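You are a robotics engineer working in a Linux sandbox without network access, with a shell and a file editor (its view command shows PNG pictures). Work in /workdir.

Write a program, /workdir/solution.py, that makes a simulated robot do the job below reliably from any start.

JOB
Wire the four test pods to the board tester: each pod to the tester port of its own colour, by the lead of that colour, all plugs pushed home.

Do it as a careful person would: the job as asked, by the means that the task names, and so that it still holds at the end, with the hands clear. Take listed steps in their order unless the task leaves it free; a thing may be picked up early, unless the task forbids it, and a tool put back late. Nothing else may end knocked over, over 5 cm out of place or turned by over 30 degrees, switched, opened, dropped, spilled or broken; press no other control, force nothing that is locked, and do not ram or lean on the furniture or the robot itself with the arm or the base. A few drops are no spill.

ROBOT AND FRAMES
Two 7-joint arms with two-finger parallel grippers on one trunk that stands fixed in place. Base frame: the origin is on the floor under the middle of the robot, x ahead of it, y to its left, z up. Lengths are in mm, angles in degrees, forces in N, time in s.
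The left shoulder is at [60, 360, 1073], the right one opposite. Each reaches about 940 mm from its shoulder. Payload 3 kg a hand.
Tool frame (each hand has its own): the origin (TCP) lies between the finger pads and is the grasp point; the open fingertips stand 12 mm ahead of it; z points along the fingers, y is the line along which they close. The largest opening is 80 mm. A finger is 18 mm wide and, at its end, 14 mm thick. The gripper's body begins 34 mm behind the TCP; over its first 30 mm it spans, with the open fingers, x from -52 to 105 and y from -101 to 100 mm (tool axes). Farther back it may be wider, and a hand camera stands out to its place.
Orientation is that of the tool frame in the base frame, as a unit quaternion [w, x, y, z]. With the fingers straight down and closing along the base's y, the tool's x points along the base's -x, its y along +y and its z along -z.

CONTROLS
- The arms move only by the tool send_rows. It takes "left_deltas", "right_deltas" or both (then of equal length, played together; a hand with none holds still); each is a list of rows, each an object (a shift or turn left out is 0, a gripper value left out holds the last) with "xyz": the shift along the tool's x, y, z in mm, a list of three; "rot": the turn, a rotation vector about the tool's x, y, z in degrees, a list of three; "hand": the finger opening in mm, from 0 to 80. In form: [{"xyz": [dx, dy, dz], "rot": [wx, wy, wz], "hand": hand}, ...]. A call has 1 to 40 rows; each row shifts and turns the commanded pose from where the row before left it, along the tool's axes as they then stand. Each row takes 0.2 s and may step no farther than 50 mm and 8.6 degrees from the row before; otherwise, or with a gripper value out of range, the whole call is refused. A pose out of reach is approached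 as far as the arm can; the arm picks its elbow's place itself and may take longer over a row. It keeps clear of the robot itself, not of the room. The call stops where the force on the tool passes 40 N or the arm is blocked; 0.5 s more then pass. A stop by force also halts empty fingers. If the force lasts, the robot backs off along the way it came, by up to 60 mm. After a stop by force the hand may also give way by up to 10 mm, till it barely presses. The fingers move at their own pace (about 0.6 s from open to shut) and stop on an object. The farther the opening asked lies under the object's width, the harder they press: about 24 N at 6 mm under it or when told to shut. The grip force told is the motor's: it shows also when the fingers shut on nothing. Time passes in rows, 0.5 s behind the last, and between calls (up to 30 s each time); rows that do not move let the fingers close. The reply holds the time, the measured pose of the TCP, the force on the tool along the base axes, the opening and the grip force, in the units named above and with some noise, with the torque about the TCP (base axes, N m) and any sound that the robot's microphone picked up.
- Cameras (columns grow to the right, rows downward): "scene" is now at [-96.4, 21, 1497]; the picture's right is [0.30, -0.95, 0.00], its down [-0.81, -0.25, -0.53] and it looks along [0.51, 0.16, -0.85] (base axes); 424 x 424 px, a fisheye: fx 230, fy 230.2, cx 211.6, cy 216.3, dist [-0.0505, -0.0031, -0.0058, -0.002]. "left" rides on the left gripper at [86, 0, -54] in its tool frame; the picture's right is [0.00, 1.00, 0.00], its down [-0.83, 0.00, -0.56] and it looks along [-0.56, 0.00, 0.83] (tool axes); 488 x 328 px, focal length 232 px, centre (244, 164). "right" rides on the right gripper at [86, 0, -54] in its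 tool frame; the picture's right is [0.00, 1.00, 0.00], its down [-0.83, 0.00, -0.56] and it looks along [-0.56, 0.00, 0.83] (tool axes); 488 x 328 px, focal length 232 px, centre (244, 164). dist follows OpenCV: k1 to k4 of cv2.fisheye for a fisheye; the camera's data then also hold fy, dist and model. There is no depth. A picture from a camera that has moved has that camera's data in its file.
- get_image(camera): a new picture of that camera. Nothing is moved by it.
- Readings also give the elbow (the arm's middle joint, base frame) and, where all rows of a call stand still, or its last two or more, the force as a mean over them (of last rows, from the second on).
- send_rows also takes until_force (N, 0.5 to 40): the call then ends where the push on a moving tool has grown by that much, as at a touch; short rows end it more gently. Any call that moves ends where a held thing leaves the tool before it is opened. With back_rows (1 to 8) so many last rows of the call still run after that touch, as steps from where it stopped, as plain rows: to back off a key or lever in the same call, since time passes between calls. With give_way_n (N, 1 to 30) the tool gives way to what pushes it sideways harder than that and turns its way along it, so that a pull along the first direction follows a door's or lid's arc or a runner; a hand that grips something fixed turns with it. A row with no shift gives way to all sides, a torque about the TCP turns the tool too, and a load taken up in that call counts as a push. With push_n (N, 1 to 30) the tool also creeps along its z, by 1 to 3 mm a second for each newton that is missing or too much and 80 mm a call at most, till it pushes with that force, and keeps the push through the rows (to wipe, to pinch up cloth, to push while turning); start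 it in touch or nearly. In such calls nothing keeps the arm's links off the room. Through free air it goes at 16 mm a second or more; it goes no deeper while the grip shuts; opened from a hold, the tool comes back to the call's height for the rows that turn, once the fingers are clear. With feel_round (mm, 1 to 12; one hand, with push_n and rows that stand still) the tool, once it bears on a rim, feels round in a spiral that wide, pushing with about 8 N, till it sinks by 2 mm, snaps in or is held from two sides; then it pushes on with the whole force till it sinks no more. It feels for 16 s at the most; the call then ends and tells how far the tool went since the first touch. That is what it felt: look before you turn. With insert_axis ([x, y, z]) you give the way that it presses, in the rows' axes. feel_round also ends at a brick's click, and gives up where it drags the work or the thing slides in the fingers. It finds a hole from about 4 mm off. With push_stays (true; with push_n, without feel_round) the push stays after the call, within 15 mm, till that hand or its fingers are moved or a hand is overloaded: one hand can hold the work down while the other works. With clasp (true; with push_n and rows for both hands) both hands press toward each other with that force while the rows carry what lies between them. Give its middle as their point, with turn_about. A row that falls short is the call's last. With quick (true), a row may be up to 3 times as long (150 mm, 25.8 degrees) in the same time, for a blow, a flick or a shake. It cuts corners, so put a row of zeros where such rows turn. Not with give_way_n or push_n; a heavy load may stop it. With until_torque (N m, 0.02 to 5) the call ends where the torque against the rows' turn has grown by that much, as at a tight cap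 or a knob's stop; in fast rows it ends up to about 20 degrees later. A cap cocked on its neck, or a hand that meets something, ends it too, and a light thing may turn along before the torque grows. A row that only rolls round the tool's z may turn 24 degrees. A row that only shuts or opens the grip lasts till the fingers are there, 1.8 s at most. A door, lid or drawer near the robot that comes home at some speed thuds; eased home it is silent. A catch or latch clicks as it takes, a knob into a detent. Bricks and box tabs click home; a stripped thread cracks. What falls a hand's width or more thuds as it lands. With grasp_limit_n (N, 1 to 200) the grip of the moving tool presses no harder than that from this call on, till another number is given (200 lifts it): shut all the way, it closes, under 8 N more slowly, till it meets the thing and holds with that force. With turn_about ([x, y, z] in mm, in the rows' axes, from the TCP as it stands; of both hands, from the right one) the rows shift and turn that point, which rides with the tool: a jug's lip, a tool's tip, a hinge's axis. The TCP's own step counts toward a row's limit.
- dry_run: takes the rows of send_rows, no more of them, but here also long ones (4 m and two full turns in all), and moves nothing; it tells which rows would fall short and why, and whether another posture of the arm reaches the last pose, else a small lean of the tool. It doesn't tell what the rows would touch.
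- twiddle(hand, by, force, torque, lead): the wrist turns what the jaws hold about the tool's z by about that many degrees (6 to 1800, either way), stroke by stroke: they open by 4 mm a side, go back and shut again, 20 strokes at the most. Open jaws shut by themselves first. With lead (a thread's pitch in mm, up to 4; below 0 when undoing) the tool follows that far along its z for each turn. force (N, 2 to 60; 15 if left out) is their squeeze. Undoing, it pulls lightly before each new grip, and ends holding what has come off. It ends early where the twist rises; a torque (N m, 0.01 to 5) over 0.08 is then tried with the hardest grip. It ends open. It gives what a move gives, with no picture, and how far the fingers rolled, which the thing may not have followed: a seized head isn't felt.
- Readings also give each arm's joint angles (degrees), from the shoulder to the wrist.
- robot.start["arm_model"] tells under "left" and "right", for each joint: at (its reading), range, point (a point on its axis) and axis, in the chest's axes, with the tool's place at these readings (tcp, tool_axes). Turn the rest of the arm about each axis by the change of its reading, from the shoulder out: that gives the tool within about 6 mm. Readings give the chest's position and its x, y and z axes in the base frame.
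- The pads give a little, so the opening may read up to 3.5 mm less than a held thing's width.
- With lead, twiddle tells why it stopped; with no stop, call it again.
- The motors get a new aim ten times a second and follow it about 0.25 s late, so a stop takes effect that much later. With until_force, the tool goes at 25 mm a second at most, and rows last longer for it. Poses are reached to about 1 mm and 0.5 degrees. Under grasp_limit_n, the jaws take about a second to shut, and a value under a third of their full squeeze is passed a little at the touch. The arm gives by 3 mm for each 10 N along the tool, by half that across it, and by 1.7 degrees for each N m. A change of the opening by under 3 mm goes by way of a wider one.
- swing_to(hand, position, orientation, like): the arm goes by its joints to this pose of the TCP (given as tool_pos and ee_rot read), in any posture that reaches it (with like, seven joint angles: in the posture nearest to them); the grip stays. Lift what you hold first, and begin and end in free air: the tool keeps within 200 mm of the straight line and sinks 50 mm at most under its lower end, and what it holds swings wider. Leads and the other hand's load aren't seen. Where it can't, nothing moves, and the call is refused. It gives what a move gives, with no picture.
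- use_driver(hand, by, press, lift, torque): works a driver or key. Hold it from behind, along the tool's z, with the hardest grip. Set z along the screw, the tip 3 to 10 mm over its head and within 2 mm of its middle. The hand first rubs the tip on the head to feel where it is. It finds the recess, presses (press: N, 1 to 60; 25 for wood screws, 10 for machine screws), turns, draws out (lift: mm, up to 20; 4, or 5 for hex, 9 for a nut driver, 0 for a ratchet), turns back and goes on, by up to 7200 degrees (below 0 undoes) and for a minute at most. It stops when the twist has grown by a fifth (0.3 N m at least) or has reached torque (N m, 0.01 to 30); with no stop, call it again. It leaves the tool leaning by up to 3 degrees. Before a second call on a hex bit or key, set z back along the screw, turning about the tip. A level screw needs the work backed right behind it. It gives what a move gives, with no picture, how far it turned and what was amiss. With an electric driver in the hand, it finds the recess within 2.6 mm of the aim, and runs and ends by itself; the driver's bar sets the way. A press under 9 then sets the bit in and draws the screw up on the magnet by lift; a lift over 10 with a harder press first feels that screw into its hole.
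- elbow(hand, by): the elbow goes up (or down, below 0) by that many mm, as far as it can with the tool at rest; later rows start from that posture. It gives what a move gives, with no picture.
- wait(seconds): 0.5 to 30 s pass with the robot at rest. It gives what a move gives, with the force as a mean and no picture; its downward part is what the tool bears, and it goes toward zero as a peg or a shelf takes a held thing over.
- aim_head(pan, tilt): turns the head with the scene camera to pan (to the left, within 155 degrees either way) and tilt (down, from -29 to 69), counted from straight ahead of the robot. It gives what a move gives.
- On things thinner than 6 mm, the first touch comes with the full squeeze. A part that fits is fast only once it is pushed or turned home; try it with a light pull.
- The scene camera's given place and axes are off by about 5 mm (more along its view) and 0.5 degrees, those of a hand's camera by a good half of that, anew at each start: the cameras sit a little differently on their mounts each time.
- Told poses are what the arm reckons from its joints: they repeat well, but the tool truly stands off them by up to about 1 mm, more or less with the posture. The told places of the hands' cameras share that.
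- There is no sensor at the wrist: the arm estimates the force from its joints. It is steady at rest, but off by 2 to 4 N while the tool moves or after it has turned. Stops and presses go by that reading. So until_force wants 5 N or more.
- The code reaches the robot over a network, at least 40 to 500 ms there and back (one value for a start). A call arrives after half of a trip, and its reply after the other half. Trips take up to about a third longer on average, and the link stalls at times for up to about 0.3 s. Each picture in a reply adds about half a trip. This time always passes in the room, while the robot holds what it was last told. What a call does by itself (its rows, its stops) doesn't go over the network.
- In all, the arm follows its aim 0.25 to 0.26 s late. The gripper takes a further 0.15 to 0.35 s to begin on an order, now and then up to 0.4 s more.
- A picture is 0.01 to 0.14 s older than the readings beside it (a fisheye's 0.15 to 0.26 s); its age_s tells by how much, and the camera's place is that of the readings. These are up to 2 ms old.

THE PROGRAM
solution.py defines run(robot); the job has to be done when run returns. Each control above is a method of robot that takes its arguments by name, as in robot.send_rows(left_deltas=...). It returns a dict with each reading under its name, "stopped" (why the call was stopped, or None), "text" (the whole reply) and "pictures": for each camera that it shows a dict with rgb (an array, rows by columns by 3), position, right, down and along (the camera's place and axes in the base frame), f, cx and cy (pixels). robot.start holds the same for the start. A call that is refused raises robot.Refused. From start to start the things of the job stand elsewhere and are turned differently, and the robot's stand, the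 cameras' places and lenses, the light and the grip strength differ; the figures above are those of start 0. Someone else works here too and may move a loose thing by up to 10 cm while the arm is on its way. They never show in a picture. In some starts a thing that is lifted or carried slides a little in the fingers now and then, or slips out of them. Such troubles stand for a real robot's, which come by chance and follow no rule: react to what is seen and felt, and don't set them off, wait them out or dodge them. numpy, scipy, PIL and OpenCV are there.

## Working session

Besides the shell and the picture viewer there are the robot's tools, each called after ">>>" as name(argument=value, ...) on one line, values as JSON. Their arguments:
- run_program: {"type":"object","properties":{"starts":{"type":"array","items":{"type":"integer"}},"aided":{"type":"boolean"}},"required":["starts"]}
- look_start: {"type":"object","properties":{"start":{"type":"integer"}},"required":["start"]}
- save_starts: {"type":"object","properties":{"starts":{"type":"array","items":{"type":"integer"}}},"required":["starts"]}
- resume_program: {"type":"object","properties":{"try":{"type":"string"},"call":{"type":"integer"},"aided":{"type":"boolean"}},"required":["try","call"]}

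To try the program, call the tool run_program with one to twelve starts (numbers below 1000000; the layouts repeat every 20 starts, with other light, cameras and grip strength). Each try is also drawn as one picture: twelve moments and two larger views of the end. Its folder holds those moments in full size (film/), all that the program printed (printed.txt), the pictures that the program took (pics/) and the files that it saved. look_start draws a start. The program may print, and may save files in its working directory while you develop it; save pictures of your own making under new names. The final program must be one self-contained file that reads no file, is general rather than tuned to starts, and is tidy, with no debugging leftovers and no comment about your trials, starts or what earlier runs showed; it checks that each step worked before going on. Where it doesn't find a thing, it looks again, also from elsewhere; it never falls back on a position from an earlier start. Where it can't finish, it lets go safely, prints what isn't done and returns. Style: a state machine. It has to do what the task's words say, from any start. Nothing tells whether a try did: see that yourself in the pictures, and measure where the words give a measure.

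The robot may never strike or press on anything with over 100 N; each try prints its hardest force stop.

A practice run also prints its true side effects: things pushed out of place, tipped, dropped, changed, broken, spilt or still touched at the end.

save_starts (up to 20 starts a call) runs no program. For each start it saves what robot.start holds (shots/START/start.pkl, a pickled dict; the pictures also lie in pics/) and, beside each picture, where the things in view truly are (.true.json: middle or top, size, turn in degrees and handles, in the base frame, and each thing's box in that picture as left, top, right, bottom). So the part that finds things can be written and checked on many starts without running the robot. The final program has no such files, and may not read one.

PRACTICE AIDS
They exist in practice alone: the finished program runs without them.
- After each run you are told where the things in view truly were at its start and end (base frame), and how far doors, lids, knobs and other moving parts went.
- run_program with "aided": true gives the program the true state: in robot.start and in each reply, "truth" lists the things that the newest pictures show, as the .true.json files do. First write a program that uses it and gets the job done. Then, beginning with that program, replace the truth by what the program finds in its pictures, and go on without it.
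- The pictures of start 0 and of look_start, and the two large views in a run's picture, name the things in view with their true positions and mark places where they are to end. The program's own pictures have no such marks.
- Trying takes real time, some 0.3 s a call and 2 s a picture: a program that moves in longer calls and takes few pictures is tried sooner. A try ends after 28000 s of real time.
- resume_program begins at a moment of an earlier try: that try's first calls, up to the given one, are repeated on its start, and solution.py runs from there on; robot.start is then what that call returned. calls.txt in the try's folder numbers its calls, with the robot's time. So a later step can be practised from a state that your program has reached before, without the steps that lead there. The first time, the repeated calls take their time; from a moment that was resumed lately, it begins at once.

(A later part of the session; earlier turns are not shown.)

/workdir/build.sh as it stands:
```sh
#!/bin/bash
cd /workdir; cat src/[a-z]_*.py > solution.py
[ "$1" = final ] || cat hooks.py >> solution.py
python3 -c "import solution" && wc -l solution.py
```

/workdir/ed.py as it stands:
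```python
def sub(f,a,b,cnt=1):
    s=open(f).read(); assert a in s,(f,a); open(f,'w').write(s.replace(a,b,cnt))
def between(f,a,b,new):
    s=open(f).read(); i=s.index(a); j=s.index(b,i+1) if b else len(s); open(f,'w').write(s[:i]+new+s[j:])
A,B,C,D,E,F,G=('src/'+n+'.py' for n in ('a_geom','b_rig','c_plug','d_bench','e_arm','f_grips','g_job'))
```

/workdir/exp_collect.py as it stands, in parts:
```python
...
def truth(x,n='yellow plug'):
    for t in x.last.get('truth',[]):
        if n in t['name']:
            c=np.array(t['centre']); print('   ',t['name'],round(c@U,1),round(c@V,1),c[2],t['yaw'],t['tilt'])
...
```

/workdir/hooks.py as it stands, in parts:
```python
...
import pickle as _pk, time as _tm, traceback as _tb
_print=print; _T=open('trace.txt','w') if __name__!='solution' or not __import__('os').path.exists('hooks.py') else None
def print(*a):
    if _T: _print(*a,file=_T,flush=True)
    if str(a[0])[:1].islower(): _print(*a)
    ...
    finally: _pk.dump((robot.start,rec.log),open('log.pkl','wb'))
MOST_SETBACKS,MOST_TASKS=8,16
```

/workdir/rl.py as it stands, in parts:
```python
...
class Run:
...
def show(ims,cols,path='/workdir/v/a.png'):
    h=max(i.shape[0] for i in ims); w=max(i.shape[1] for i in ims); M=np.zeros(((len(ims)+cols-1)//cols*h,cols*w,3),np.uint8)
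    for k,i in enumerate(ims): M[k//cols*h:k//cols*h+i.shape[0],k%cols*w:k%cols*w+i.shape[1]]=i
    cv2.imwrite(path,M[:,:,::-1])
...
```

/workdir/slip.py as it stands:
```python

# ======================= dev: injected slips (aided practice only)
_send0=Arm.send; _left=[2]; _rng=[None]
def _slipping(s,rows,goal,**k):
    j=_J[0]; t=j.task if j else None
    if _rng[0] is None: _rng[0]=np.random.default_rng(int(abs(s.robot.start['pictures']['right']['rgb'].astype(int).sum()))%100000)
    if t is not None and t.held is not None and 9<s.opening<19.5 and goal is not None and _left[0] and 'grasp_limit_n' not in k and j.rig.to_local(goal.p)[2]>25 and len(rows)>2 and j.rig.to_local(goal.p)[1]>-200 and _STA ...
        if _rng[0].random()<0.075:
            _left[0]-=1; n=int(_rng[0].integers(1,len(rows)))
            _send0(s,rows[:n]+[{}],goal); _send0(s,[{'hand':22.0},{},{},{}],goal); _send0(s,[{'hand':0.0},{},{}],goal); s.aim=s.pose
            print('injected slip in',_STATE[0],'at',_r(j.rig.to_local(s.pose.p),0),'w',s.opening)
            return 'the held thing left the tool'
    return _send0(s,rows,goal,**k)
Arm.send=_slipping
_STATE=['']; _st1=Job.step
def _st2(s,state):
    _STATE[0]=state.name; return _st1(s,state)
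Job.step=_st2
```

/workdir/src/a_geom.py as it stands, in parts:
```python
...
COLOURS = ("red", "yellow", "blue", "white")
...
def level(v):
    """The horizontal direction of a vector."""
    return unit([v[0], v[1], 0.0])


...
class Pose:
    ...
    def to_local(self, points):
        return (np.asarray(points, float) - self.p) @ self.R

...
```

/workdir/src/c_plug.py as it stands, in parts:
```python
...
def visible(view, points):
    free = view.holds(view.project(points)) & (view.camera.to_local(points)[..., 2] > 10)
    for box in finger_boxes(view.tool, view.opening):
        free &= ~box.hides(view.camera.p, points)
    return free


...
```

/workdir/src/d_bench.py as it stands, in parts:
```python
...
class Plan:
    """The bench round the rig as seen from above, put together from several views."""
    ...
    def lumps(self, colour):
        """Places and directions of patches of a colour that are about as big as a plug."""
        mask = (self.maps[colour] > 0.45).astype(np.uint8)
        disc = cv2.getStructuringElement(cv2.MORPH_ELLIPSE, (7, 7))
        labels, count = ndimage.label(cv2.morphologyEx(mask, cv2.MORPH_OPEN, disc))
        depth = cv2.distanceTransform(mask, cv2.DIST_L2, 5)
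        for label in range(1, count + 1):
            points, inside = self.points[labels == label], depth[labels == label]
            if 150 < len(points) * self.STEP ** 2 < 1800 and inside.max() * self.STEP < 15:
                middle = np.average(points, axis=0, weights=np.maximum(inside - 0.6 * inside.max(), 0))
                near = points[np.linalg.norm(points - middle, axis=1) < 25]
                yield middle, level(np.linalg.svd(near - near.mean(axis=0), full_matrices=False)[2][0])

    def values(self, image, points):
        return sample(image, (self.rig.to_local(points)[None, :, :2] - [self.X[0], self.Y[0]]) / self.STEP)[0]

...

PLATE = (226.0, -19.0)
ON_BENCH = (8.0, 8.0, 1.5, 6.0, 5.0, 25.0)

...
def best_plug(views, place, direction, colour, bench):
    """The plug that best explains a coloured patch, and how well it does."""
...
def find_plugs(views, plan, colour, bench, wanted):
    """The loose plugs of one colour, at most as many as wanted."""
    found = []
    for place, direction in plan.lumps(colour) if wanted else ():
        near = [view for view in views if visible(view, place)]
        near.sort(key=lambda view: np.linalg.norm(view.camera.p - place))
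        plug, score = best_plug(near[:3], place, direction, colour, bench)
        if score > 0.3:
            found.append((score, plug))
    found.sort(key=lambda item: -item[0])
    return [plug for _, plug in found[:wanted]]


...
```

>>> resume_program(try="049_start142", call=86, aided=true)

```text
start 142: the program ran to its end; ended at 157 s after 10 calls; force stops 0; side effects: none; picture: runs/050_start142/film.png
truly, at the start (base frame, mm): white lead middle [591.0, -129.0, 763.0]; white plug middle [447.0, -41.0, 765.0], turned -127.0 degrees; white plug middle [735.0, -219.0, 765.0], turned -118.0 degrees; red lead middle [534.0, -77.0, 764.0]; red plug middle [647.0, -203.0, 765.0], turned -138.0 degrees; yellow lead middle [546.0, -36.0, 763.0]; yellow plug middle [665.0, -157.0, 765.0], turned -133.0 degrees; blue lead middle [573.0, -9.0, 763.0]; blue plug middle [458.0, 117.0, 765.0], turned -138.0 degrees; blue plug middle [687.0, -135.0, 765.0], turned -138.0 degrees; hand brush middle [721.0, 198.0, 799.0], turned 143.0 degrees
truly, at the end (base frame, mm): white lead middle [591.0, -130.0, 763.0]; white plug middle [735.0, -219.0, 765.0], turned -119.0 degrees; red lead middle [534.0, -77.0, 764.0]; red plug middle [647.0, -203.0, 765.0], turned -138.0 degrees; yellow lead middle [547.0, -36.0, 763.0]; yellow plug middle [666.0, -157.0, 765.0], turned -134.0 degrees; blue lead middle [664.0, -14.0, 813.0]; blue plug middle [595.0, 62.0, 803.0], turned -46.0 degrees; blue plug middle [659.0, -159.0, 777.0], turned 151.0 degrees; scorched mouse shell middle [940.0, -120.0, 774.0], turned 107.0 degrees; hand brush middle [721.0, 198.0, 799.0], turned 143.0 degrees
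q [4.6, 37.9, 2.4, 104.3, -116.6, -22.0, 83.5]
v [-170.7, -79.8, 167.8] [29.5, 25.8, 21.5, 104.7, -8.5, 65.6, 9.5]
v [0.1, -80.3, 167.2] [19.3, 27.0, 15.9, 101.8, -10.4, 66.5, -5.3]
v [169.7, -80.3, 166.1] [11.2, 36.0, 10.6, 86.7, -12.5, 71.4, -19.1]
c get_image None None None []
c send_rows [595.8, -92.7, 871.0] [35.3, 37.8, -21.6, 97.4, -134.4, -32.5, 118.6] None ['right hand out of reach, approached as far as the arm can']
c send_rows [593.0, -92.2, 880.3] [35.8, 36.3, -21.9, 98.5, -134.5, -32.4, 118.5] None ['right hand out of reach, approached as far as the arm can']
c swing_to [540.1, -341.0, 1077.0] [2.6, -11.8, -0.2, 130.9, -0.2, 60.7, 2.4] None []
c send_rows [446.8, 85.7, 927.1] [29.5, 25.8, 21.5, 104.7, -8.5, 65.6, 9.5] None []
c get_image None None None []
c send_rows [567.0, -35.7, 926.5] [19.3, 27.0, 15.9, 101.8, -10.4, 66.5, -5.3] None []
c get_image None None None []
c send_rows [686.7, -155.8, 925.4] [11.2, 36.0, 10.6, 86.7, -12.5, 71.4, -19.1] None []
c get_image None None None []
```

```bash
cd /workdir && ./build.sh && cat > t5.py <<'E'
from rl import *
import re as _re
out=[]
for name in sys.argv[1:]:
    R=Run(name); tr=open(R.d+'trace.txt').read()
    ps=[int(m.group(1)) for m in _re.finditer(r'CHOOSE>\w+ #\d+ p(\d+)',tr)]
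    for p in ps[1:]:
        vs=R.v[p-2:p+1]
        h=[R.rig.to_local(v.camera.p)[2] for v in vs]
        if min(h)<180: continue
        if abs(h[0]-190)<8: vs=R.v[p-3:p+1]
        tru={(t['name'],tuple(t['centre'])):t for k in range(p-2,p+1) for t in R.truth[k] if 'plug' in t['name']}.values()
        plan=Plan(vs,R.rig,5.0)
        for c in COLOURS:
            for place,d in plan.lumps(c):
                near=sorted((v for v in vs if visible(v,place)),key=lambda v:np.linalg.norm(v.camera.p-place))
                pl,sc=best_plug(near[:3],place,d,c,R.rig.p[2])
                if pl is None: continue
                ts=[t for t in tru if t['name']==c+' plug']
                e=min([np.linalg.norm(np.array(t['centre'])-pl.p) for t in ts]+[999])
                out.append((name,p,c,sc,e))
                if (e<6 and sc<0.4) or (e>=6 and sc>0.17): print(name,p,c,round(sc,2),'err',round(e),R.pl(pl),flush=True)
a=np.array([[o[3],o[4]] for o in out]); print('true',np.histogram(a[a[:,1]<6,0],[0,.1,.15,.2,.25,.3,.35,.4,.5,1])[0],'false',np.histogram(a[a[:,1]>=6,0],[0,.1,.15,.2,.25,.3,.35,.4,.5,1])[0])
E
(OMP_NUM_THREADS=1 timeout 570 python3 t5.py 049_start150 049_start158 049_start140 049_start144 049_start147 > d1.txt 2>&1 &) ; OMP_NUM_THREADS=1 timeout 570 python3 t5.py 049_start151 049_start153 049_start155 049_start157 049_start142 > d2.txt 2>&1; sleep 5; cut -c10-100 d1.txt | tail -30; cut -c10-100 d2.txt | tail -50
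```

```text
1703 solution.py
144 38 blue 0.24 err 336 [-381.1, -6.0, 5.6] [-0.0, -0.0, 0.0]
144 42 blue 0.24 err 335 [-380.6, -5.0, 5.5] [-0.0, -0.0, -0.0]
144 46 blue 0.24 err 335 [-380.4, -3.7, 5.5] [0.0, 0.0, -0.0]
144 54 blue 0.24 err 336 [-381.6, -3.2, 5.6] [-0.0, -0.0, 0.0]
144 54 blue 0.24 err 235 [-275.1, 59.9, 12.0] [2.0, 1.0, 90.0]
144 68 blue 0.24 err 335 [-380.5, -2.9, 5.6] [-0.0, -0.0, -0.0]
144 75 blue 0.26 err 335 [-380.3, -3.4, 5.5] [0.0, -0.0, 0.0]
144 82 red 0.23 err 68 [-237.1, 33.8, 2.1] [34.0, 10.0, 89.0]
144 82 blue 0.26 err 335 [-380.4, -3.5, 5.5] [-0.0, -0.0, -0.0]
144 89 red 0.25 err 67 [-237.1, 33.5, 2.1] [35.0, 11.0, 89.0]
147 16 blue 0.24 err 202 [-381.9, -4.8, 5.6] [0.0, 0.0, 0.0]
147 27 blue 0.26 err 130 [-284.1, 4.4, 5.5] [41.0, 1.0, 1.0]
147 27 blue 0.36 err 188 [-321.9, 48.1, 8.4] [-139.0, 3.0, 85.0]
147 35 blue 0.23 err 124 [-279.5, 0.1, 5.4] [44.0, -0.0, 0.0]
147 39 blue 0.24 err 202 [-381.5, -4.0, 5.6] [0.0, 0.0, -0.0]
147 43 blue 0.25 err 230 [-381.4, -3.6, 5.6] [-1.0, -1.0, -0.0]
147 47 blue 0.25 err 230 [-381.5, -5.0, 5.6] [1.0, -0.0, -0.0]
147 54 blue 0.24 err 230 [-381.4, -3.7, 5.6] [1.0, 0.0, -0.0]
147 61 blue 0.24 err 225 [-379.0, -8.7, 7.6] [-0.0, -1.0, 91.0]
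147 68 blue 0.24 err 336 [-381.3, -5.1, 5.6] [-0.0, -0.0, 0.0]
147 72 blue 0.24 err 334 [-379.1, -4.5, 7.7] [-0.0, -0.0, 90.0]
147 79 blue 0.25 err 335 [-381.0, -2.4, 5.6] [0.0, 0.0, -0.0]
147 83 blue 0.24 err 336 [-381.6, -4.7, 5.6] [0.0, -0.0, 0.0]
147 87 blue 0.22 err 336 [-381.9, -3.9, 5.6] [-0.0, -0.0, -0.0]
147 94 blue 0.24 err 335 [-381.0, -9.2, 5.6] [0.0, -0.0, -0.0]
147 101 blue 0.24 err 336 [-381.3, -3.4, 5.6] [0.0, -0.0, -0.0]
147 106 blue 0.24 err 336 [-381.4, -5.0, 5.6] [-0.0, 0.0, -0.0]
147 113 blue 0.22 err 336 [-380.9, -6.5, 5.6] [0.0, 0.0, 0.0]
147 117 blue 0.23 err 337 [-382.1, -3.6, 5.6] [-0.0, -0.0, -0.0]
   0   0   0   0   0   1  20 367] false [253   2  17  46  12   1   1   2   0]
155 119 white 0.35 err 64 [235.6, 34.3, 4.8] [139.0, 3.0, 92.0]
157 16 blue 0.23 err 132 [-275.1, 60.2, 12.2] [2.0, 1.0, 90.0]
157 38 blue 0.22 err 235 [-275.0, 61.7, 12.3] [4.0, 3.0, 90.0]
157 56 blue 0.23 err 237 [-276.6, 63.9, 11.0] [20.0, 16.0, 90.0]
157 70 red 0.23 err 65 [-236.7, 33.0, 6.7] [-140.0, 1.0, 89.0]
157 77 red 0.25 err 64 [-236.1, 32.8, 6.1] [-139.0, 0.0, 89.0]
142 59 red 0.1 err 2 [-162.2, -121.1, 5.1] [-71.0, 0.0, -1.0]
142 59 blue 0.32 err 1 [-161.0, -143.7, 14.0] [-53.0, -16.0, 102.0]
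142 63 blue 0.35 err 4 [-137.7, -164.1, 6.9] [0.0, -2.0, -10.0]
142 63 blue 0.18 err 286 [-380.4, -11.4, 5.5] [1.0, 0.0, -0.0]
142 68 blue 0.38 err 3 [-141.3, -76.7, 8.4] [-31.0, -1.0, 7.0]
142 68 blue 0.19 err 250 [-381.2, -6.2, 5.6] [0.0, 0.0, -0.0]
142 68 blue 0.21 err 196 [-279.2, 62.4, 9.4] [14.0, 12.0, 90.0]
142 72 blue 0.39 err 3 [-140.2, -76.4, 8.4] [-29.0, -1.0, 7.0]
142 72 blue 0.18 err 250 [-380.3, -5.7, 5.6] [0.0, -0.0, 0.0]
142 76 blue 0.19 err 297 [-380.5, -9.5, 5.6] [0.0, -0.0, 0.0]
142 83 blue 0.18 err 290 [-381.5, -4.9, 5.6] [-0.0, 0.0, 0.0]
142 90 red 0.22 err 66 [-236.6, 33.2, 3.1] [35.0, 10.0, 91.0]
142 90 blue 0.38 err 5 [-103.2, -86.6, 6.3] [16.0, -0.0, 4.0]
142 97 red 0.24 err 67 [-236.5, 32.8, 2.3] [36.0, 16.0, 91.0]
142 97 blue 0.39 err 4 [-102.7, -88.0, 7.0] [-12.0, -2.0, -5.0]
142 97 blue 0.18 err 286 [-380.7, -14.6, 5.5] [0.0, -0.0, -0.0]
142 102 red 0.22 err 67 [-237.2, 33.6, 2.9] [35.0, 10.0, 91.0]
142 102 blue 0.37 err 1 [149.2, -171.8, 4.7] [52.0, -2.0, -3.0]
142 102 blue 0.35 err 5 [-104.2, -86.7, 6.2] [-11.0, -1.0, -2.0]
142 102 blue 0.18 err 286 [-380.3, -6.1, 5.5] [1.0, 0.0, -0.0]
142 113 blue 0.21 err 6 [-96.2, -76.5, 7.8] [-13.0, -2.0, -4.0]
142 133 red 0.24 err 64 [-236.7, 31.4, 6.8] [-139.0, 1.0, 89.0]
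142 133 blue 0.39 err 2 [295.6, -143.5, 5.1] [68.0, -4.0, 0.0]
142 133 blue 0.18 err 419 [-380.1, -3.0, 5.6] [1.0, -0.0, 0.0]
142 137 red 0.27 err 67 [-236.4, 32.9, 2.1] [36.0, 14.0, 91.0]
142 137 blue 0.18 err 346 [-379.8, -3.2, 5.6] [0.0, -0.0, 0.0]
142 144 red 0.24 err 66 [-236.5, 33.0, 3.6] [36.0, 8.0, 91.0]
142 144 blue 0.18 err 329 [-380.0, -6.7, 5.5] [1.0, -0.0, 0.0]
142 149 red 0.24 err 67 [-236.8, 33.6, 2.3] [35.0, 12.0, 91.0]
142 149 blue 0.34 err 1 [-48.5, -142.6, 10.5] [-23.0, 1.0, 91.0]
142 154 red 0.23 err 64 [-236.5, 31.7, 7.2] [-139.0, 0.0, 89.0]
142 154 blue 0.19 err 364 [-380.1, -3.6, 5.6] [-0.0, -0.0, 0.0]
142 159 red 0.23 err 64 [-236.5, 31.3, 6.5] [-139.0, -0.0, 89.0]
142 159 blue 0.19 err 365 [-380.4, -5.4, 5.6] [-0.0, -0.0, 0.0]
142 166 red 0.24 err 66 [-235.2, 35.8, 5.6] [-148.0, -0.0, -1.0]
142 166 blue 0.18 err 334 [-380.2, -8.3, 5.5] [1.0, 0.0, 0.0]
142 174 red 0.24 err 67 [-236.7, 32.9, 2.9] [37.0, 17.0, 91.0]
142 174 white 0.17 err 161 [98.3, -28.8, 10.1] [-73.0, -0.0, 84.0]
142 181 red 0.21 err 64 [-236.4, 32.2, 7.5] [-140.0, 3.0, 90.0]
142 181 blue 0.19 err 334 [-380.5, -10.2, 5.5] [-0.0, -0.0, 0.0]
142 181 white 0.18 err 67 [237.3, 34.9, 8.0] [147.0, -3.0, 88.0]
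142 218 yellow 0.23 err 9 [-148.4, -36.3, 10.1] [-9.0, 1.0, 90.0]
142 225 yellow 0.2 err 11 [-145.4, -35.4, 7.4] [166.0, -0.0, -2.0]
   1   1   0   1  11  13  30 356] false [138  27  24  70  12   1   1   0   1]
```

```bash
cd /workdir && cat > t6.py <<'E'
from rl import *
names=sorted(glob.glob('runs/04[678]_start*/')); seen={}
for n in names:
    s=int(n.split('start')[1][:-1]); seen.setdefault(s%20,n.split('/')[1])
ims=[]
for lay in sorted(seen):
    R=Run(seen[lay]); tr=open(R.d+'trace.txt').read()
    p=int(re.search(r'CHOOSE>\w+ #\d+ p(\d+)',tr).group(1))
    vs=R.v[10:p+1]; plan=Plan(vs,R.rig,0.0)
    im=plan.rgb.clip(0,255)[::-1].astype(np.uint8).copy()
    c=lambda x,y:(int((x+380)/1.25),int((70-y)/1.25))
    cv2.rectangle(im,c(-262,15),c(400,-213),(255,0,255),2)
    ims.append(cv2.resize(im,None,fx=.5,fy=.5,interpolation=cv2.INTER_AREA))
print(sorted(seen)); show(ims,4)
E
python3 t6.py
```

```text
[0, 1, 2, 3, 4, 5, 6, 7, 8, 9, 10, 11, 12, 13, 14, 15, 16, 17, 18, 19]
```

View /workdir/v/a.png

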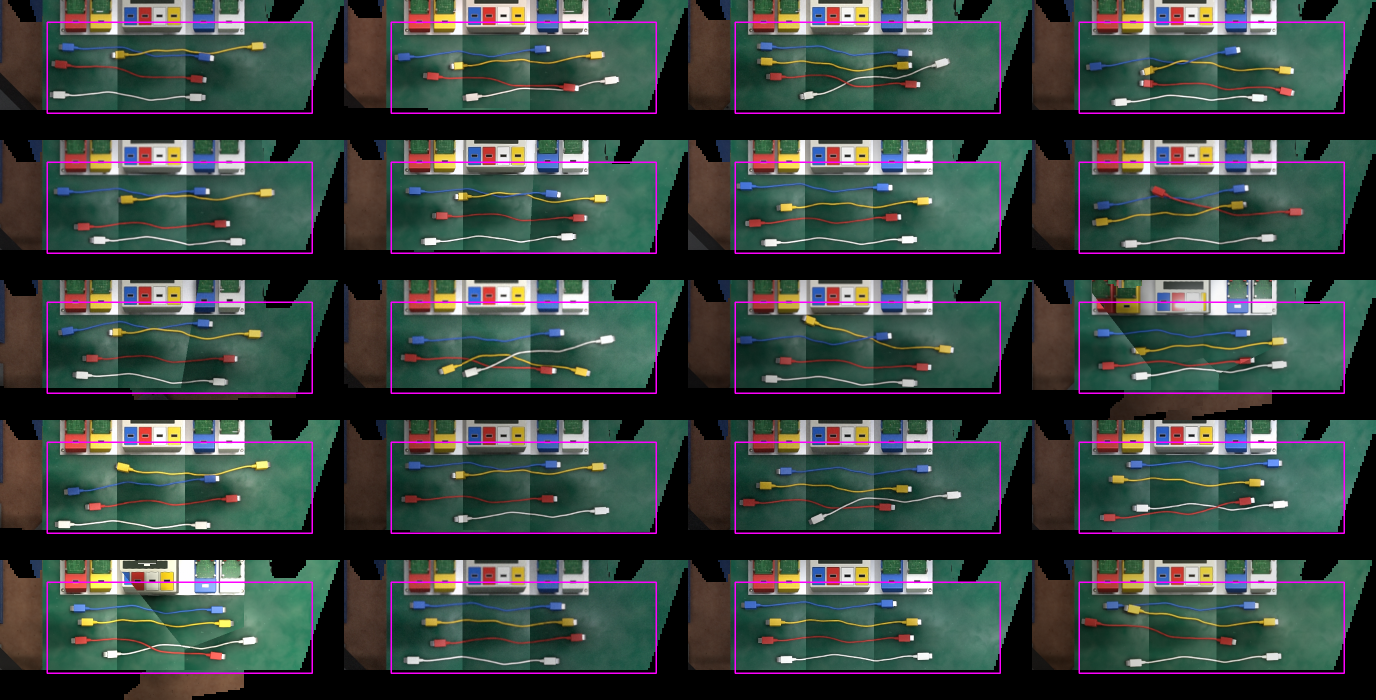

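```bash
cd /workdir && cat > e9.py <<'E'
from ed import *
sub(D,'''        """Places and directions of patches of a colour that are about as big as a plug."""''','''        """Places and directions of patches of a colour that are about as big as a plug and lie before the rig."""''')
sub(D,'''                near = points[np.linalg.norm(points - middle, axis=1) < 25]
                yield middle, level(np.linalg.svd(near - near.mean(axis=0), full_matrices=False)[2][0])
''','''                near = points[np.linalg.norm(points - middle, axis=1) < 25]
                along, back, _ = self.rig.to_local(middle)
                if along > BENCH_END and back < 15.0:
                    yield middle, level(np.linalg.svd(near - near.mean(axis=0), full_matrices=False)[2][0])
''')
sub(D,'PLATE = (226.0, -19.0)\n','''# In the rig's frame: its plate's half length and front edge, and the bench's left end.
PLATE, BENCH_END = (226.0, -19.0), -268.0
''')
sub(D,'        if score > 0.3:\n','        if score > 0.24:\n')
sub('hooks.py','MOST_SETBACKS,MOST_TASKS=8,16\n','')
E
python3 e9.py && ./build.sh && cat src/b_rig.py && awk 'length>120' src/*.py | head; cp -r src bak/src_051
```

```text
1705 solution.py


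# ---------------------------------------------------------------- the rig

# Sockets in the rig's frame: x along the row, y away from the robot, z up from the bench.
SOCKETS = np.array([[x, 0.0, 22.0] if abs(x) > 100 else [x, 9.0, 28.0]
                    for x in (-190.0, -132.0, -48.0, -16.0, 16.0, 48.0, 132.0, 190.0)])
SLOT = (12.8, 5.4)


def dark_spots(view):
    """Small dark spots that are bright all round: what sockets look like from afar."""
    value = cv2.GaussianBlur(view.rgb.max(axis=2), (0, 0), 0.7)
    closed = cv2.morphologyEx(value, cv2.MORPH_CLOSE, cv2.getStructuringElement(cv2.MORPH_ELLIPSE, (9, 9)))
    depth = cv2.GaussianBlur((closed - value) / (closed + 30.0), (0, 0), 1.0)
    rows, columns = np.nonzero((depth == ndimage.maximum_filter(depth, 7)) & (depth > 0.1))
    spots = np.stack([columns, rows], axis=1).astype(float)
    if len(spots) == 0:
        return spots
    angles = np.linspace(0, 2 * np.pi, 16, endpoint=False)
    ring = sample(value, spots[:, None] + 6.5 * np.stack([np.cos(angles), np.sin(angles)], axis=1))
    rise = (np.quantile(ring, 0.1, axis=1) - value[rows, columns]) / (np.median(ring, axis=1) + 30.0)
    best = np.argsort(-rise)[:30]
    return spots[best[rise[best] > 0.1]]


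def find_rig(view):
    """The rig's frame from the pattern of its sockets in one picture, or None."""
    spots = dark_spots(view)
    rays = view.rays(spots) if len(spots) else np.zeros((0, 3))
    spots, rays = spots[rays[:, 2] < -0.3], rays[rays[:, 2] < -0.3]
    if len(spots) < 6:
        return None
    slopes = rays / -rays[:, 2:]
    tree = cKDTree(spots)
    best = (0.0, None, None)
    for (i, j), (a, b) in itertools.product(itertools.product((0, 1), (6, 7)),
                                            itertools.permutations(range(len(spots)), 2)):
        drop = (SOCKETS[j, 0] - SOCKETS[i, 0]) / np.linalg.norm(slopes[b] - slopes[a])
        along = unit(slopes[b] - slopes[a])
        axes = np.stack([along, np.cross(UP, along), UP], axis=1)
        rig = Pose(view.camera.p + drop * slopes[a] - axes @ SOCKETS[i], axes)
        if not 200 < drop < 800 or rig.p[:2] @ axes[:2, 1] < 0:
            continue
        miss, nearest = tree.query(view.project(rig.to_world(SOCKETS)))
        score = np.clip(1 - (miss / 3.0) ** 2, 0, 1).sum()
        if score > best[0]:
            best = (score, rig, (miss < 3.0, spots[nearest]))
    score, rig, match = best
    if score < 5.0:
        return None
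    found, pixels = match

    def moved(x):
        return rig @ small_move([*x[:3], 0, 0, x[3]])

    fit = least_squares(lambda x: (view.project(moved(x).to_world(SOCKETS)) - pixels)[found].ravel(), np.zeros(4))
    return moved(fit.x)


def find_slot(view, guess, axes, reach):
    """The pixel of the middle of the slot that lies within `reach` of `guess`, or None."""
    step, half = 0.25, np.array([10.0, 6.5])
    sight = unit(view.camera.p - guess)
    blur = 0.8 * np.linalg.norm(view.camera.p - guess) / view.f
    if sight[2] < 0.25:
        return None
    xs, ys = (np.arange(-h - reach, h + reach + step / 2, step) for h in half)
    pixels = view.project(guess + xs[None, :, None] * axes[:, 0] + ys[:, None, None] * axes[:, 1])
    if not view.holds(pixels).all():
        return None
    patch = sample(view.rgb.max(axis=2), pixels)
    tx, ty = (np.arange(-h, h + step / 2, step) for h in half)
    slot = (abs(tx)[None, :] < SLOT[0] / 2) & (abs(ty)[:, None] < SLOT[1] / 2)
    template = cv2.GaussianBlur(1 - slot.astype(np.float32), (0, 0), blur / step)
    match = cv2.matchTemplate(patch, template, cv2.TM_CCOEFF_NORMED)
    row, column = np.unravel_index(match.argmax(), match.shape)
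    if match[row, column] < 0.8 or not (0 < row < match.shape[0] - 1 and 0 < column < match.shape[1] - 1):
        return None

    def peak(a, b, c):
        return 0.5 * (a - c) / min(a - 2 * b + c, -1e-9)

    dx = (column + peak(*match[row, column - 1:column + 2])) * step - reach
    dy = (row + peak(*match[row - 1:row + 2, column])) * step - reach
    return view.project(guess + dx * axes[:, 0] + dy * axes[:, 1])


def calibrate(views, rig):
    """Fits the rig's frame and the error of the camera's mount to the slots in all views.
    Returns the frame, the mount and how often each socket was seen."""
    x = np.zeros(10)

    def unpack(x):
        return rig @ small_move([*x[:3], 0, 0, x[3]]), small_move(x[4:])

    def misses(x):
        frame, mount = unpack(x)
        places, out = frame.to_world(SOCKETS), [x[4:7] / 10.0, x[7:] / 1.0]
        for view, indices, pixels in seen:
            view.correct(mount)
            out.append((view.project(places[indices]) - pixels).ravel())
        return np.concatenate(out)

    for reach in (11.0, 4.0):
        frame, mount = unpack(x)
        seen, counts = [], np.zeros(len(SOCKETS), int)
        for view in views:
            view.correct(mount)
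            slots = [find_slot(view, place, frame.R, reach) for place in frame.to_world(SOCKETS)]
            indices = [i for i, slot in enumerate(slots) if slot is not None]
            if indices:
                seen.append((view, indices, np.array([slots[i] for i in indices])))
                counts[indices] += 1
        x = least_squares(misses, x, loss="soft_l1", f_scale=0.5).x
    spread = float(np.median(abs(misses(x))))
    frame, mount = unpack(x)
    for view in views:
        view.correct(mount)
    return frame, mount, counts, spread
```

```bash
cd /workdir && ./build.sh && cat slip.py >> solution.py
```

```text
1705 solution.py
```

>>> run_program(starts=[161,162,163,165,166,168,169,171,172,174], aided=true)

```text
start 161: the program ran to its end; ended at 654 s after 451 calls; force stops 0; side effects: none; picture: runs/051_start161/film.png
truly, at the start (base frame, mm): white lead middle [558.0, -59.0, 763.0]; white plug middle [693.0, -164.0, 765.0], turned -128.0 degrees; red lead middle [500.0, 24.0, 763.0]; red plug middle [611.0, -106.0, 769.0], turned -142.0 degrees; yellow lead middle [582.0, 14.0, 763.0]; yellow plug middle [453.0, 126.0, 765.0], turned -131.0 degrees; yellow plug middle [711.0, -97.0, 765.0], turned -131.0 degrees; blue lead middle [500.0, 122.0, 763.0]; blue plug middle [627.0, 8.0, 765.0], turned -132.0 degrees; hand brush middle [686.0, 304.0, 799.0], turned 143.0 degrees; reject bin middle [919.0, 467.0, 800.0], turned 132.0 degrees
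truly, at the end (base frame, mm): white lead middle [682.0, 49.0, 839.0]; white plug middle [605.0, 123.0, 802.0], turned -46.0 degrees; white plug middle [722.0, -6.0, 797.0], turned 135.0 degrees; red lead middle [527.0, 225.0, 877.0]; red plug middle [453.0, 262.0, 797.0], turned -45.0 degrees; red plug middle [582.0, 146.0, 803.0], turned 135.0 degrees; yellow lead middle [570.0, 185.0, 873.0]; yellow plug middle [494.0, 221.0, 797.0], turned -45.0 degrees; yellow plug middle [629.0, 101.0, 803.0], turned 134.0 degrees; blue lead middle [638.0, 120.0, 874.0]; blue plug middle [560.0, 168.0, 803.0], turned -45.0 degrees; blue plug middle [681.0, 35.0, 797.0], turned 135.0 degrees; hand brush middle [686.0, 304.0, 799.0], turned 143.0 degrees
injected slip in INSERT at [-49.0, -5.0, 54.0] w 16.1
insert: the plug has slipped out of the fingers
injected slip in CARRY at [268.0, -121.0, 39.0] w 0.0
carry: a move ended early: the held thing left the tool

start 162: the program ran to its end; ended at 676 s after 458 calls; force stops 0; side effects: none; picture: runs/051_start162/film.png
truly, at the start (base frame, mm): white lead middle [591.0, -129.0, 763.0]; white plug middle [447.0, -41.0, 765.0], turned -127.0 degrees; white plug middle [735.0, -219.0, 765.0], turned -118.0 degrees; red lead middle [534.0, -77.0, 764.0]; red plug middle [422.0, 49.0, 765.0], turned -136.0 degrees; red plug middle [647.0, -203.0, 765.0], turned -138.0 degrees; yellow lead middle [546.0, -36.0, 763.0]; yellow plug middle [432.0, 90.0, 765.0], turned -138.0 degrees; yellow plug middle [665.0, -157.0, 765.0], turned -133.0 degrees; blue lead middle [573.0, -9.0, 763.0]; blue plug middle [458.0, 117.0, 765.0], turned -138.0 degrees; blue plug middle [687.0, -135.0, 765.0], turned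 -138.0 degrees; hand brush middle [721.0, 198.0, 799.0], turned 143.0 degrees
truly, at the end (base frame, mm): white lead middle [709.0, -40.0, 882.0]; white plug middle [641.0, 17.0, 803.0], turned -45.0 degrees; white plug middle [757.0, -113.0, 797.0], turned 136.0 degrees; red lead middle [559.0, 113.0, 879.0]; red plug middle [489.0, 156.0, 796.0], turned -45.0 degrees; red plug middle [618.0, 39.0, 803.0], turned 135.0 degrees; yellow lead middle [602.0, 75.0, 874.0]; yellow plug middle [530.0, 115.0, 797.0], turned -45.0 degrees; yellow plug middle [663.0, -6.0, 803.0], turned 135.0 degrees; blue lead middle [674.0, 19.0, 869.0]; blue plug middle [595.0, 62.0, 803.0], turned -46.0 degrees; blue plug middle [716.0, -72.0, 797.0], turned 135.0 degrees; hand brush middle [721.0, 198.0, 799.0], turned 143.0 degrees
injected slip in INSERT at [-49.0, -3.0, 57.0] w 0.0
insert: the plug has slipped out of the fingers
injected slip in STAGE at [-53.0, -69.0, 38.0] w 0.0
stage: a move ended early: the held thing left the tool
insert: the yellow plug has not snapped in

start 163: the program ran to its end; ended at 573 s after 398 calls; force stops 0; side effects: none; picture: runs/051_start163/film.png
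truly, at the start (base frame, mm): white lead middle [507.0, -40.0, 763.0]; white plug middle [629.0, -160.0, 765.0], turned -138.0 degrees; red lead middle [577.0, -68.0, 763.0]; red plug middle [461.0, 58.0, 765.0], turned -139.0 degrees; red plug middle [687.0, -197.0, 765.0], turned -148.0 degrees; yellow lead middle [610.0, -32.0, 763.0]; yellow plug middle [484.0, 79.0, 766.0], turned -121.0 degrees; yellow plug middle [722.0, -159.0, 765.0], turned -141.0 degrees; blue lead middle [529.0, 70.0, 763.0]; blue plug middle [663.0, -34.0, 766.0], turned -127.0 degrees; hand brush middle [721.0, 269.0, 799.0], turned 143.0 degrees
truly, at the end (base frame, mm): white lead middle [711.0, 37.0, 850.0]; white plug middle [641.0, 87.0, 803.0], turned -46.0 degrees; white plug middle [757.0, -42.0, 796.0], turned 135.0 degrees; red lead middle [558.0, 186.0, 878.0]; red plug middle [488.0, 227.0, 797.0], turned -45.0 degrees; red plug middle [617.0, 110.0, 803.0], turned 134.0 degrees; yellow lead middle [612.0, 148.0, 872.0]; yellow plug middle [530.0, 186.0, 796.0], turned -45.0 degrees; yellow plug middle [663.0, 65.0, 803.0], turned 137.0 degrees; blue lead middle [664.0, 89.0, 860.0]; blue plug middle [595.0, 133.0, 803.0], turned -44.0 degrees; blue plug middle [716.0, -1.0, 796.0], turned 135.0 degrees; hand brush middle [721.0, 269.0, 799.0], turned 143.0 degrees
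injected slip in CARRY at [-132.0, -110.0, 95.0] w 0.0
carry: a move ended early: the held thing left the tool
injected slip in CARRY at [117.0, -132.0, 85.0] w 0.0
carry: a move ended early: the held thing left the tool

start 165: the program ran to its end; ended at 980 s after 567 calls; force stops 1, the hardest at 40 N; side effects: none; picture: runs/051_start165/film.png
truly, at the start (base frame, mm): white lead middle [572.0, -37.0, 763.0]; white plug middle [447.0, 79.0, 765.0], turned -133.0 degrees; white plug middle [697.0, -154.0, 765.0], turned -133.0 degrees; red lead middle [630.0, -19.0, 763.0]; red plug middle [511.0, 103.0, 765.0], turned -136.0 degrees; red plug middle [749.0, -141.0, 765.0], turned -136.0 degrees; yellow lead middle [702.0, -21.0, 763.0]; yellow plug middle [582.0, 99.0, 766.0], turned -133.0 degrees; yellow plug middle [818.0, -145.0, 765.0], turned -136.0 degrees; blue lead middle [626.0, 70.0, 763.0]; blue plug middle [508.0, 192.0, 765.0], turned -136.0 degrees; blue plug middle [743.0, -54.0, 766.0], turned -139.0 degrees; hand brush middle [792.0, 269.0, 799.0], turned 143.0 degrees
truly, at the end (base frame, mm): white lead middle [797.0, 41.0, 870.0]; white plug middle [712.0, 89.0, 803.0], turned -45.0 degrees; white plug middle [828.0, -42.0, 797.0], turned 135.0 degrees; red lead middle [632.0, 190.0, 876.0]; red plug middle [559.0, 227.0, 797.0], turned -45.0 degrees; red plug middle [689.0, 110.0, 803.0], turned 135.0 degrees; yellow lead middle [693.0, 124.0, 858.0]; yellow plug middle [600.0, 186.0, 797.0], turned -45.0 degrees; yellow plug middle [734.0, 65.0, 803.0], turned 137.0 degrees; blue lead middle [746.0, 64.0, 841.0]; blue plug middle [666.0, 133.0, 803.0], turned -46.0 degrees; blue plug middle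 [787.0, -1.0, 797.0], turned 135.0 degrees; hand brush middle [792.0, 269.0, 799.0], turned 143.0 degrees
injected slip in CARRY at [47.0, -47.0, 96.0] w 0.0
carry: a move ended early: the held thing left the tool
grip: the yellow plug is not where it was
grip: the yellow plug is not where it was
injected slip in STAGE at [-174.0, -111.0, 40.0] w 0.0
stage: a move ended early: the held thing left the tool

start 166: the program ran to its end; ended at 650 s after 374 calls; force stops 0; side effects: none; picture: runs/051_start166/film.png
truly, at the start (base frame, mm): white lead middle [421.0, -35.0, 763.0]; white plug middle [298.0, 83.0, 765.0], turned -134.0 degrees; white plug middle [544.0, -153.0, 765.0], turned -134.0 degrees; red lead middle [430.0, 28.0, 763.0]; red plug middle [304.0, 144.0, 765.0], turned -133.0 degrees; red plug middle [555.0, -87.0, 765.0], turned -133.0 degrees; yellow lead middle [511.0, 2.0, 763.0]; yellow plug middle [385.0, 117.0, 765.0], turned -132.0 degrees; yellow plug middle [637.0, -113.0, 765.0], turned -132.0 degrees; blue lead middle [472.0, 101.0, 763.0]; blue plug middle [353.0, 223.0, 765.0], turned -136.0 degrees; blue plug middle [591.0, -21.0, 765.0], turned -136.0 degrees; hand brush middle [650.0, 269.0, 799.0], turned 143.0 degrees; reject bin middle [884.0, 431.0, 800.0], turned 132.0 degrees
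truly, at the end (base frame, mm): white lead middle [642.0, 35.0, 879.0]; white plug middle [569.0, 88.0, 803.0], turned -46.0 degrees; white plug middle [686.0, -42.0, 797.0], turned 135.0 degrees; red lead middle [490.0, 191.0, 875.0]; red plug middle [417.0, 226.0, 797.0], turned -45.0 degrees; red plug middle [547.0, 109.0, 803.0], turned 134.0 degrees; yellow lead middle [536.0, 149.0, 871.0]; yellow plug middle [458.0, 186.0, 797.0], turned -45.0 degrees; yellow plug middle [593.0, 65.0, 803.0], turned 137.0 degrees; blue lead middle [604.0, 79.0, 874.0]; blue plug middle [524.0, 133.0, 803.0], turned -45.0 degrees; blue plug middle [645.0, -1.0, 797.0], turned 135.0 degrees; hand brush middle [650.0, 269.0, 799.0], turned 143.0 degrees
injected slip in STAGE at [125.0, -145.0, 27.0] w 0.0
stage: a move ended early: the held thing left the tool
injected slip in INSERT at [189.0, -11.0, 51.0] w 16.3
insert: the plug has slipped out of the fingers

start 168: the program ran to its end; ended at 1136 s after 716 calls; force stops 0; side effects: none; picture: runs/051_start168/film.png
truly, at the start (base frame, mm): white lead middle [601.0, -64.0, 763.0]; white plug middle [487.0, 62.0, 765.0], turned -138.0 degrees; white plug middle [716.0, -191.0, 765.0], turned -138.0 degrees; red lead middle [653.0, -47.0, 763.0]; red plug middle [533.0, 74.0, 765.0], turned -135.0 degrees; red plug middle [772.0, -169.0, 765.0], turned -135.0 degrees; yellow lead middle [740.0, -47.0, 764.0]; yellow plug middle [622.0, 74.0, 766.0], turned -135.0 degrees; yellow plug middle [858.0, -169.0, 765.0], turned -137.0 degrees; blue lead middle [667.0, 54.0, 763.0]; blue plug middle [538.0, 162.0, 765.0], turned -125.0 degrees; blue plug middle [789.0, -65.0, 765.0], turned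 -138.0 degrees; hand brush middle [827.0, 234.0, 799.0], turned 143.0 degrees
truly, at the end (base frame, mm): white lead middle [820.0, 14.0, 861.0]; white plug middle [746.0, 53.0, 803.0], turned -43.0 degrees; white plug middle [863.0, -77.0, 797.0], turned 135.0 degrees; red lead middle [667.0, 155.0, 875.0]; red plug middle [594.0, 191.0, 797.0], turned -45.0 degrees; red plug middle [724.0, 75.0, 803.0], turned 136.0 degrees; yellow lead middle [720.0, 108.0, 873.0]; yellow plug middle [636.0, 151.0, 797.0], turned 135.0 degrees; yellow plug middle [770.0, 30.0, 803.0], turned -45.0 degrees; blue lead middle [788.0, 49.0, 866.0]; blue plug middle [701.0, 97.0, 803.0], turned -45.0 degrees; blue plug middle [823.0, -36.0, 796.0], turned 135.0 degrees; hand brush middle [827.0, 234.0, 799.0], turned 143.0 degrees
injected slip in CARRY at [133.0, -47.0, 82.0] w 0.0
carry: a move ended early: the held thing left the tool
injected slip in INSERT at [50.0, -3.0, 68.0] w 10.5
insert: a move ended early: the held thing left the tool
lay_flat: the yellow plug is not where it was
lay_flat: the yellow plug is not where it was
lay_flat: the yellow plug is not where it was
lay_flat: the yellow plug is not where it was
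lay_flat: the yellow plug is not where it was
lay_flat: the yellow plug is not where it was
lay_flat: the yellow plug is not where it was
lay_flat: the yellow plug is not where it was

start 169: the program ran to its end; ended at 527 s after 358 calls; force stops 0; side effects: none; picture: runs/051_start169/film.png
truly, at the start (base frame, mm): white lead middle [580.0, -97.0, 764.0]; white plug middle [721.0, -192.0, 765.0], turned -126.0 degrees; red lead middle [460.0, -10.0, 763.0]; red plug middle [348.0, 118.0, 765.0], turned -138.0 degrees; red plug middle [568.0, -142.0, 767.0], turned -141.0 degrees; yellow lead middle [523.0, -68.0, 763.0]; yellow plug middle [624.0, -204.0, 765.0], turned -148.0 degrees; blue lead middle [516.0, 19.0, 763.0]; blue plug middle [391.0, 136.0, 765.0], turned -134.0 degrees; blue plug middle [645.0, -93.0, 765.0], turned -132.0 degrees; hand brush middle [686.0, 234.0, 799.0], turned 143.0 degrees
truly, at the end (base frame, mm): white lead middle [683.0, 4.0, 876.0]; white plug middle [605.0, 53.0, 803.0], turned -45.0 degrees; white plug middle [722.0, -77.0, 797.0], turned 135.0 degrees; red lead middle [518.0, 150.0, 878.0]; red plug middle [452.0, 191.0, 797.0], turned -46.0 degrees; red plug middle [582.0, 75.0, 803.0], turned 135.0 degrees; yellow lead middle [572.0, 115.0, 870.0]; yellow plug middle [494.0, 151.0, 797.0], turned -45.0 degrees; yellow plug middle [628.0, 29.0, 803.0], turned 136.0 degrees; blue lead middle [639.0, 50.0, 872.0]; blue plug middle [560.0, 98.0, 803.0], turned -46.0 degrees; blue plug middle [681.0, -36.0, 797.0], turned 135.0 degrees; hand brush middle [686.0, 234.0, 799.0], turned 143.0 degrees
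injected slip in STAGE at [-192.0, -83.0, 40.0] w 0.0
stage: a move ended early: the held thing left the tool
injected slip in STAGE at [91.0, -155.0, 40.0] w 0.0
stage: a move ended early: the held thing left the tool

start 171: the program ran to its end; ended at 1094 s after 571 calls; force stops 0; side effects: none; picture: runs/051_start171/film.png
truly, at the start (base frame, mm): white lead middle [626.0, -132.0, 763.0]; white plug middle [497.0, -22.0, 765.0], turned -130.0 degrees; white plug middle [756.0, -243.0, 765.0], turned -130.0 degrees; red lead middle [583.0, -63.0, 763.0]; red plug middle [457.0, 53.0, 765.0], turned -133.0 degrees; red plug middle [708.0, -179.0, 765.0], turned -133.0 degrees; yellow lead middle [669.0, -90.0, 763.0]; yellow plug middle [541.0, 23.0, 765.0], turned -132.0 degrees; yellow plug middle [797.0, -203.0, 765.0], turned -132.0 degrees; blue lead middle [627.0, -2.0, 763.0]; blue plug middle [505.0, 117.0, 765.0], turned -134.0 degrees; blue plug middle [749.0, -122.0, 765.0], turned -134.0 degrees; hand brush middle [792.0, 198.0, 799.0], turned 143.0 degrees
truly, at the end (base frame, mm): white lead middle [797.0, -42.0, 853.0]; white plug middle [711.0, 17.0, 803.0], turned -46.0 degrees; white plug middle [828.0, -113.0, 797.0], turned 135.0 degrees; red lead middle [615.0, 75.0, 829.0]; red plug middle [559.0, 156.0, 797.0], turned -45.0 degrees; red plug middle [690.0, 41.0, 803.0], turned 135.0 degrees; yellow lead middle [682.0, 59.0, 851.0]; yellow plug middle [734.0, -6.0, 803.0], turned -45.0 degrees; yellow plug middle [600.0, 115.0, 797.0], turned 135.0 degrees; blue lead middle [754.0, 28.0, 849.0]; blue plug middle [666.0, 62.0, 803.0], turned -44.0 degrees; blue plug middle [787.0, -71.0, 797.0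], turned 135.0 degrees; hand brush middle [792.0, 198.0, 799.0], turned 143.0 degrees
injected slip in STAGE at [180.0, -160.0, 40.0] w 0.0
stage: a move ended early: the held thing left the tool
injected slip in INSERT at [-16.0, -4.0, 57.0] w 15.8
insert: the plug has slipped out of the fingers
a yellow plug has come out
lay_flat: the yellow plug is not where it was
insert: the yellow plug has not snapped in

start 172: the program ran to its end; ended at 1279 s after 658 calls; force stops 0; side effects: none; picture: runs/051_start172/film.png
truly, at the start (base frame, mm): white lead middle [525.0, -80.0, 763.0]; white plug middle [405.0, 41.0, 765.0], turned -135.0 degrees; white plug middle [645.0, -201.0, 765.0], turned -135.0 degrees; red lead middle [616.0, -94.0, 763.0]; red plug middle [488.0, 20.0, 765.0], turned -132.0 degrees; red plug middle [743.0, -207.0, 765.0], turned -132.0 degrees; yellow lead middle [720.0, -93.0, 763.0]; yellow plug middle [607.0, 34.0, 765.0], turned -148.0 degrees; yellow plug middle [851.0, -202.0, 765.0], turned -130.0 degrees; blue lead middle [611.0, -25.0, 763.0]; blue plug middle [478.0, 82.0, 765.0], turned -130.0 degrees; blue plug middle [740.0, -137.0, 765.0], turned -132.0 degrees; hand brush middle [792.0, 198.0, 799.0], turned 143.0 degrees
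truly, at the end (base frame, mm): white lead middle [803.0, -33.0, 863.0]; white plug middle [712.0, 18.0, 803.0], turned -45.0 degrees; white plug middle [828.0, -113.0, 797.0], turned 135.0 degrees; red lead middle [626.0, 113.0, 880.0]; red plug middle [559.0, 156.0, 797.0], turned -45.0 degrees; red plug middle [688.0, 39.0, 803.0], turned 135.0 degrees; yellow lead middle [688.0, 47.0, 817.0]; yellow plug middle [735.0, -5.0, 803.0], turned -45.0 degrees; yellow plug middle [602.0, 115.0, 797.0], turned -45.0 degrees; blue lead middle [734.0, -2.0, 839.0]; blue plug middle [666.0, 62.0, 802.0], turned -46.0 degrees; blue plug middle [787.0, -71.0, 796.0], turned 135.0 degrees; hand brush middle [792.0, 198.0, 799.0], turned 143.0 degrees
insert: the yellow plug has slipped
injected slip in CARRY at [49.0, -34.0, 74.0] w 0.0
carry: a move ended early: the held thing left the tool
insert: a move ended early: stopped in row 3 (right hand): the held thing left the tool; the commanded pose is now the measured one
injected slip in INSERT at [52.0, -5.0, 60.0] w 15.6
insert: the plug has slipped out of the fingers
carry: a move ended early: stopped in row 13 (right hand): the held thing left the tool; the commanded pose is now the measured one

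start 174: the program ran to its end; ended at 1672 s after 1065 calls; force stops 1, the hardest at 40 N; side effects: none; picture: runs/051_start174/film.png
truly, at the start (base frame, mm): white lead middle [568.0, -114.0, 763.0]; white plug middle [699.0, -223.0, 765.0], turned -131.0 degrees; red lead middle [448.0, -3.0, 763.0]; red plug middle [331.0, 120.0, 765.0], turned -135.0 degrees; red plug middle [563.0, -128.0, 765.0], turned -137.0 degrees; yellow lead middle [506.0, -3.0, 763.0]; yellow plug middle [624.0, -126.0, 765.0], turned -136.0 degrees; blue lead middle [570.0, -8.0, 763.0]; blue plug middle [692.0, -126.0, 765.0], turned -134.0 degrees; hand brush middle [686.0, 234.0, 799.0], turned 143.0 degrees; scorched mouse shell middle [905.0, -85.0, 774.0], turned 107.0 degrees; reject bin middle [919.0, 396.0, 800.0], turned 132.0 degrees
truly, at the end (base frame, mm): white lead middle [689.0, 8.0, 870.0]; white plug middle [605.0, 52.0, 803.0], turned -44.0 degrees; white plug middle [722.0, -77.0, 797.0], turned 136.0 degrees; red lead middle [524.0, 156.0, 874.0]; red plug middle [453.0, 192.0, 797.0], turned -45.0 degrees; red plug middle [583.0, 74.0, 803.0], turned 136.0 degrees; yellow lead middle [579.0, 92.0, 824.0]; yellow plug middle [494.0, 151.0, 797.0], turned -46.0 degrees; yellow plug middle [628.0, 29.0, 803.0], turned 136.0 degrees; blue lead middle [630.0, 18.0, 818.0]; blue plug middle [559.0, 97.0, 803.0], turned -44.0 degrees; blue plug middle [681.0, -36.0, 797.0], turned 135.0 degrees; hand brush middle [686.0, 234.0, 799.0], turned 143.0 degrees
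injected slip in CARRY at [47.0, -0.0, 72.0] w 0.0
carry: a move ended early: the held thing left the tool
injected slip in INSERT at [48.0, -2.0, 58.0] w 16.6
insert: the plug has slipped out of the fingers
a blue plug has come out
lay_flat: a move ended early: stopped in row 3 (right hand): the force on the tool passed its limit at 40 N (the readings are from after the stop); the commanded pose is now the measured one
```

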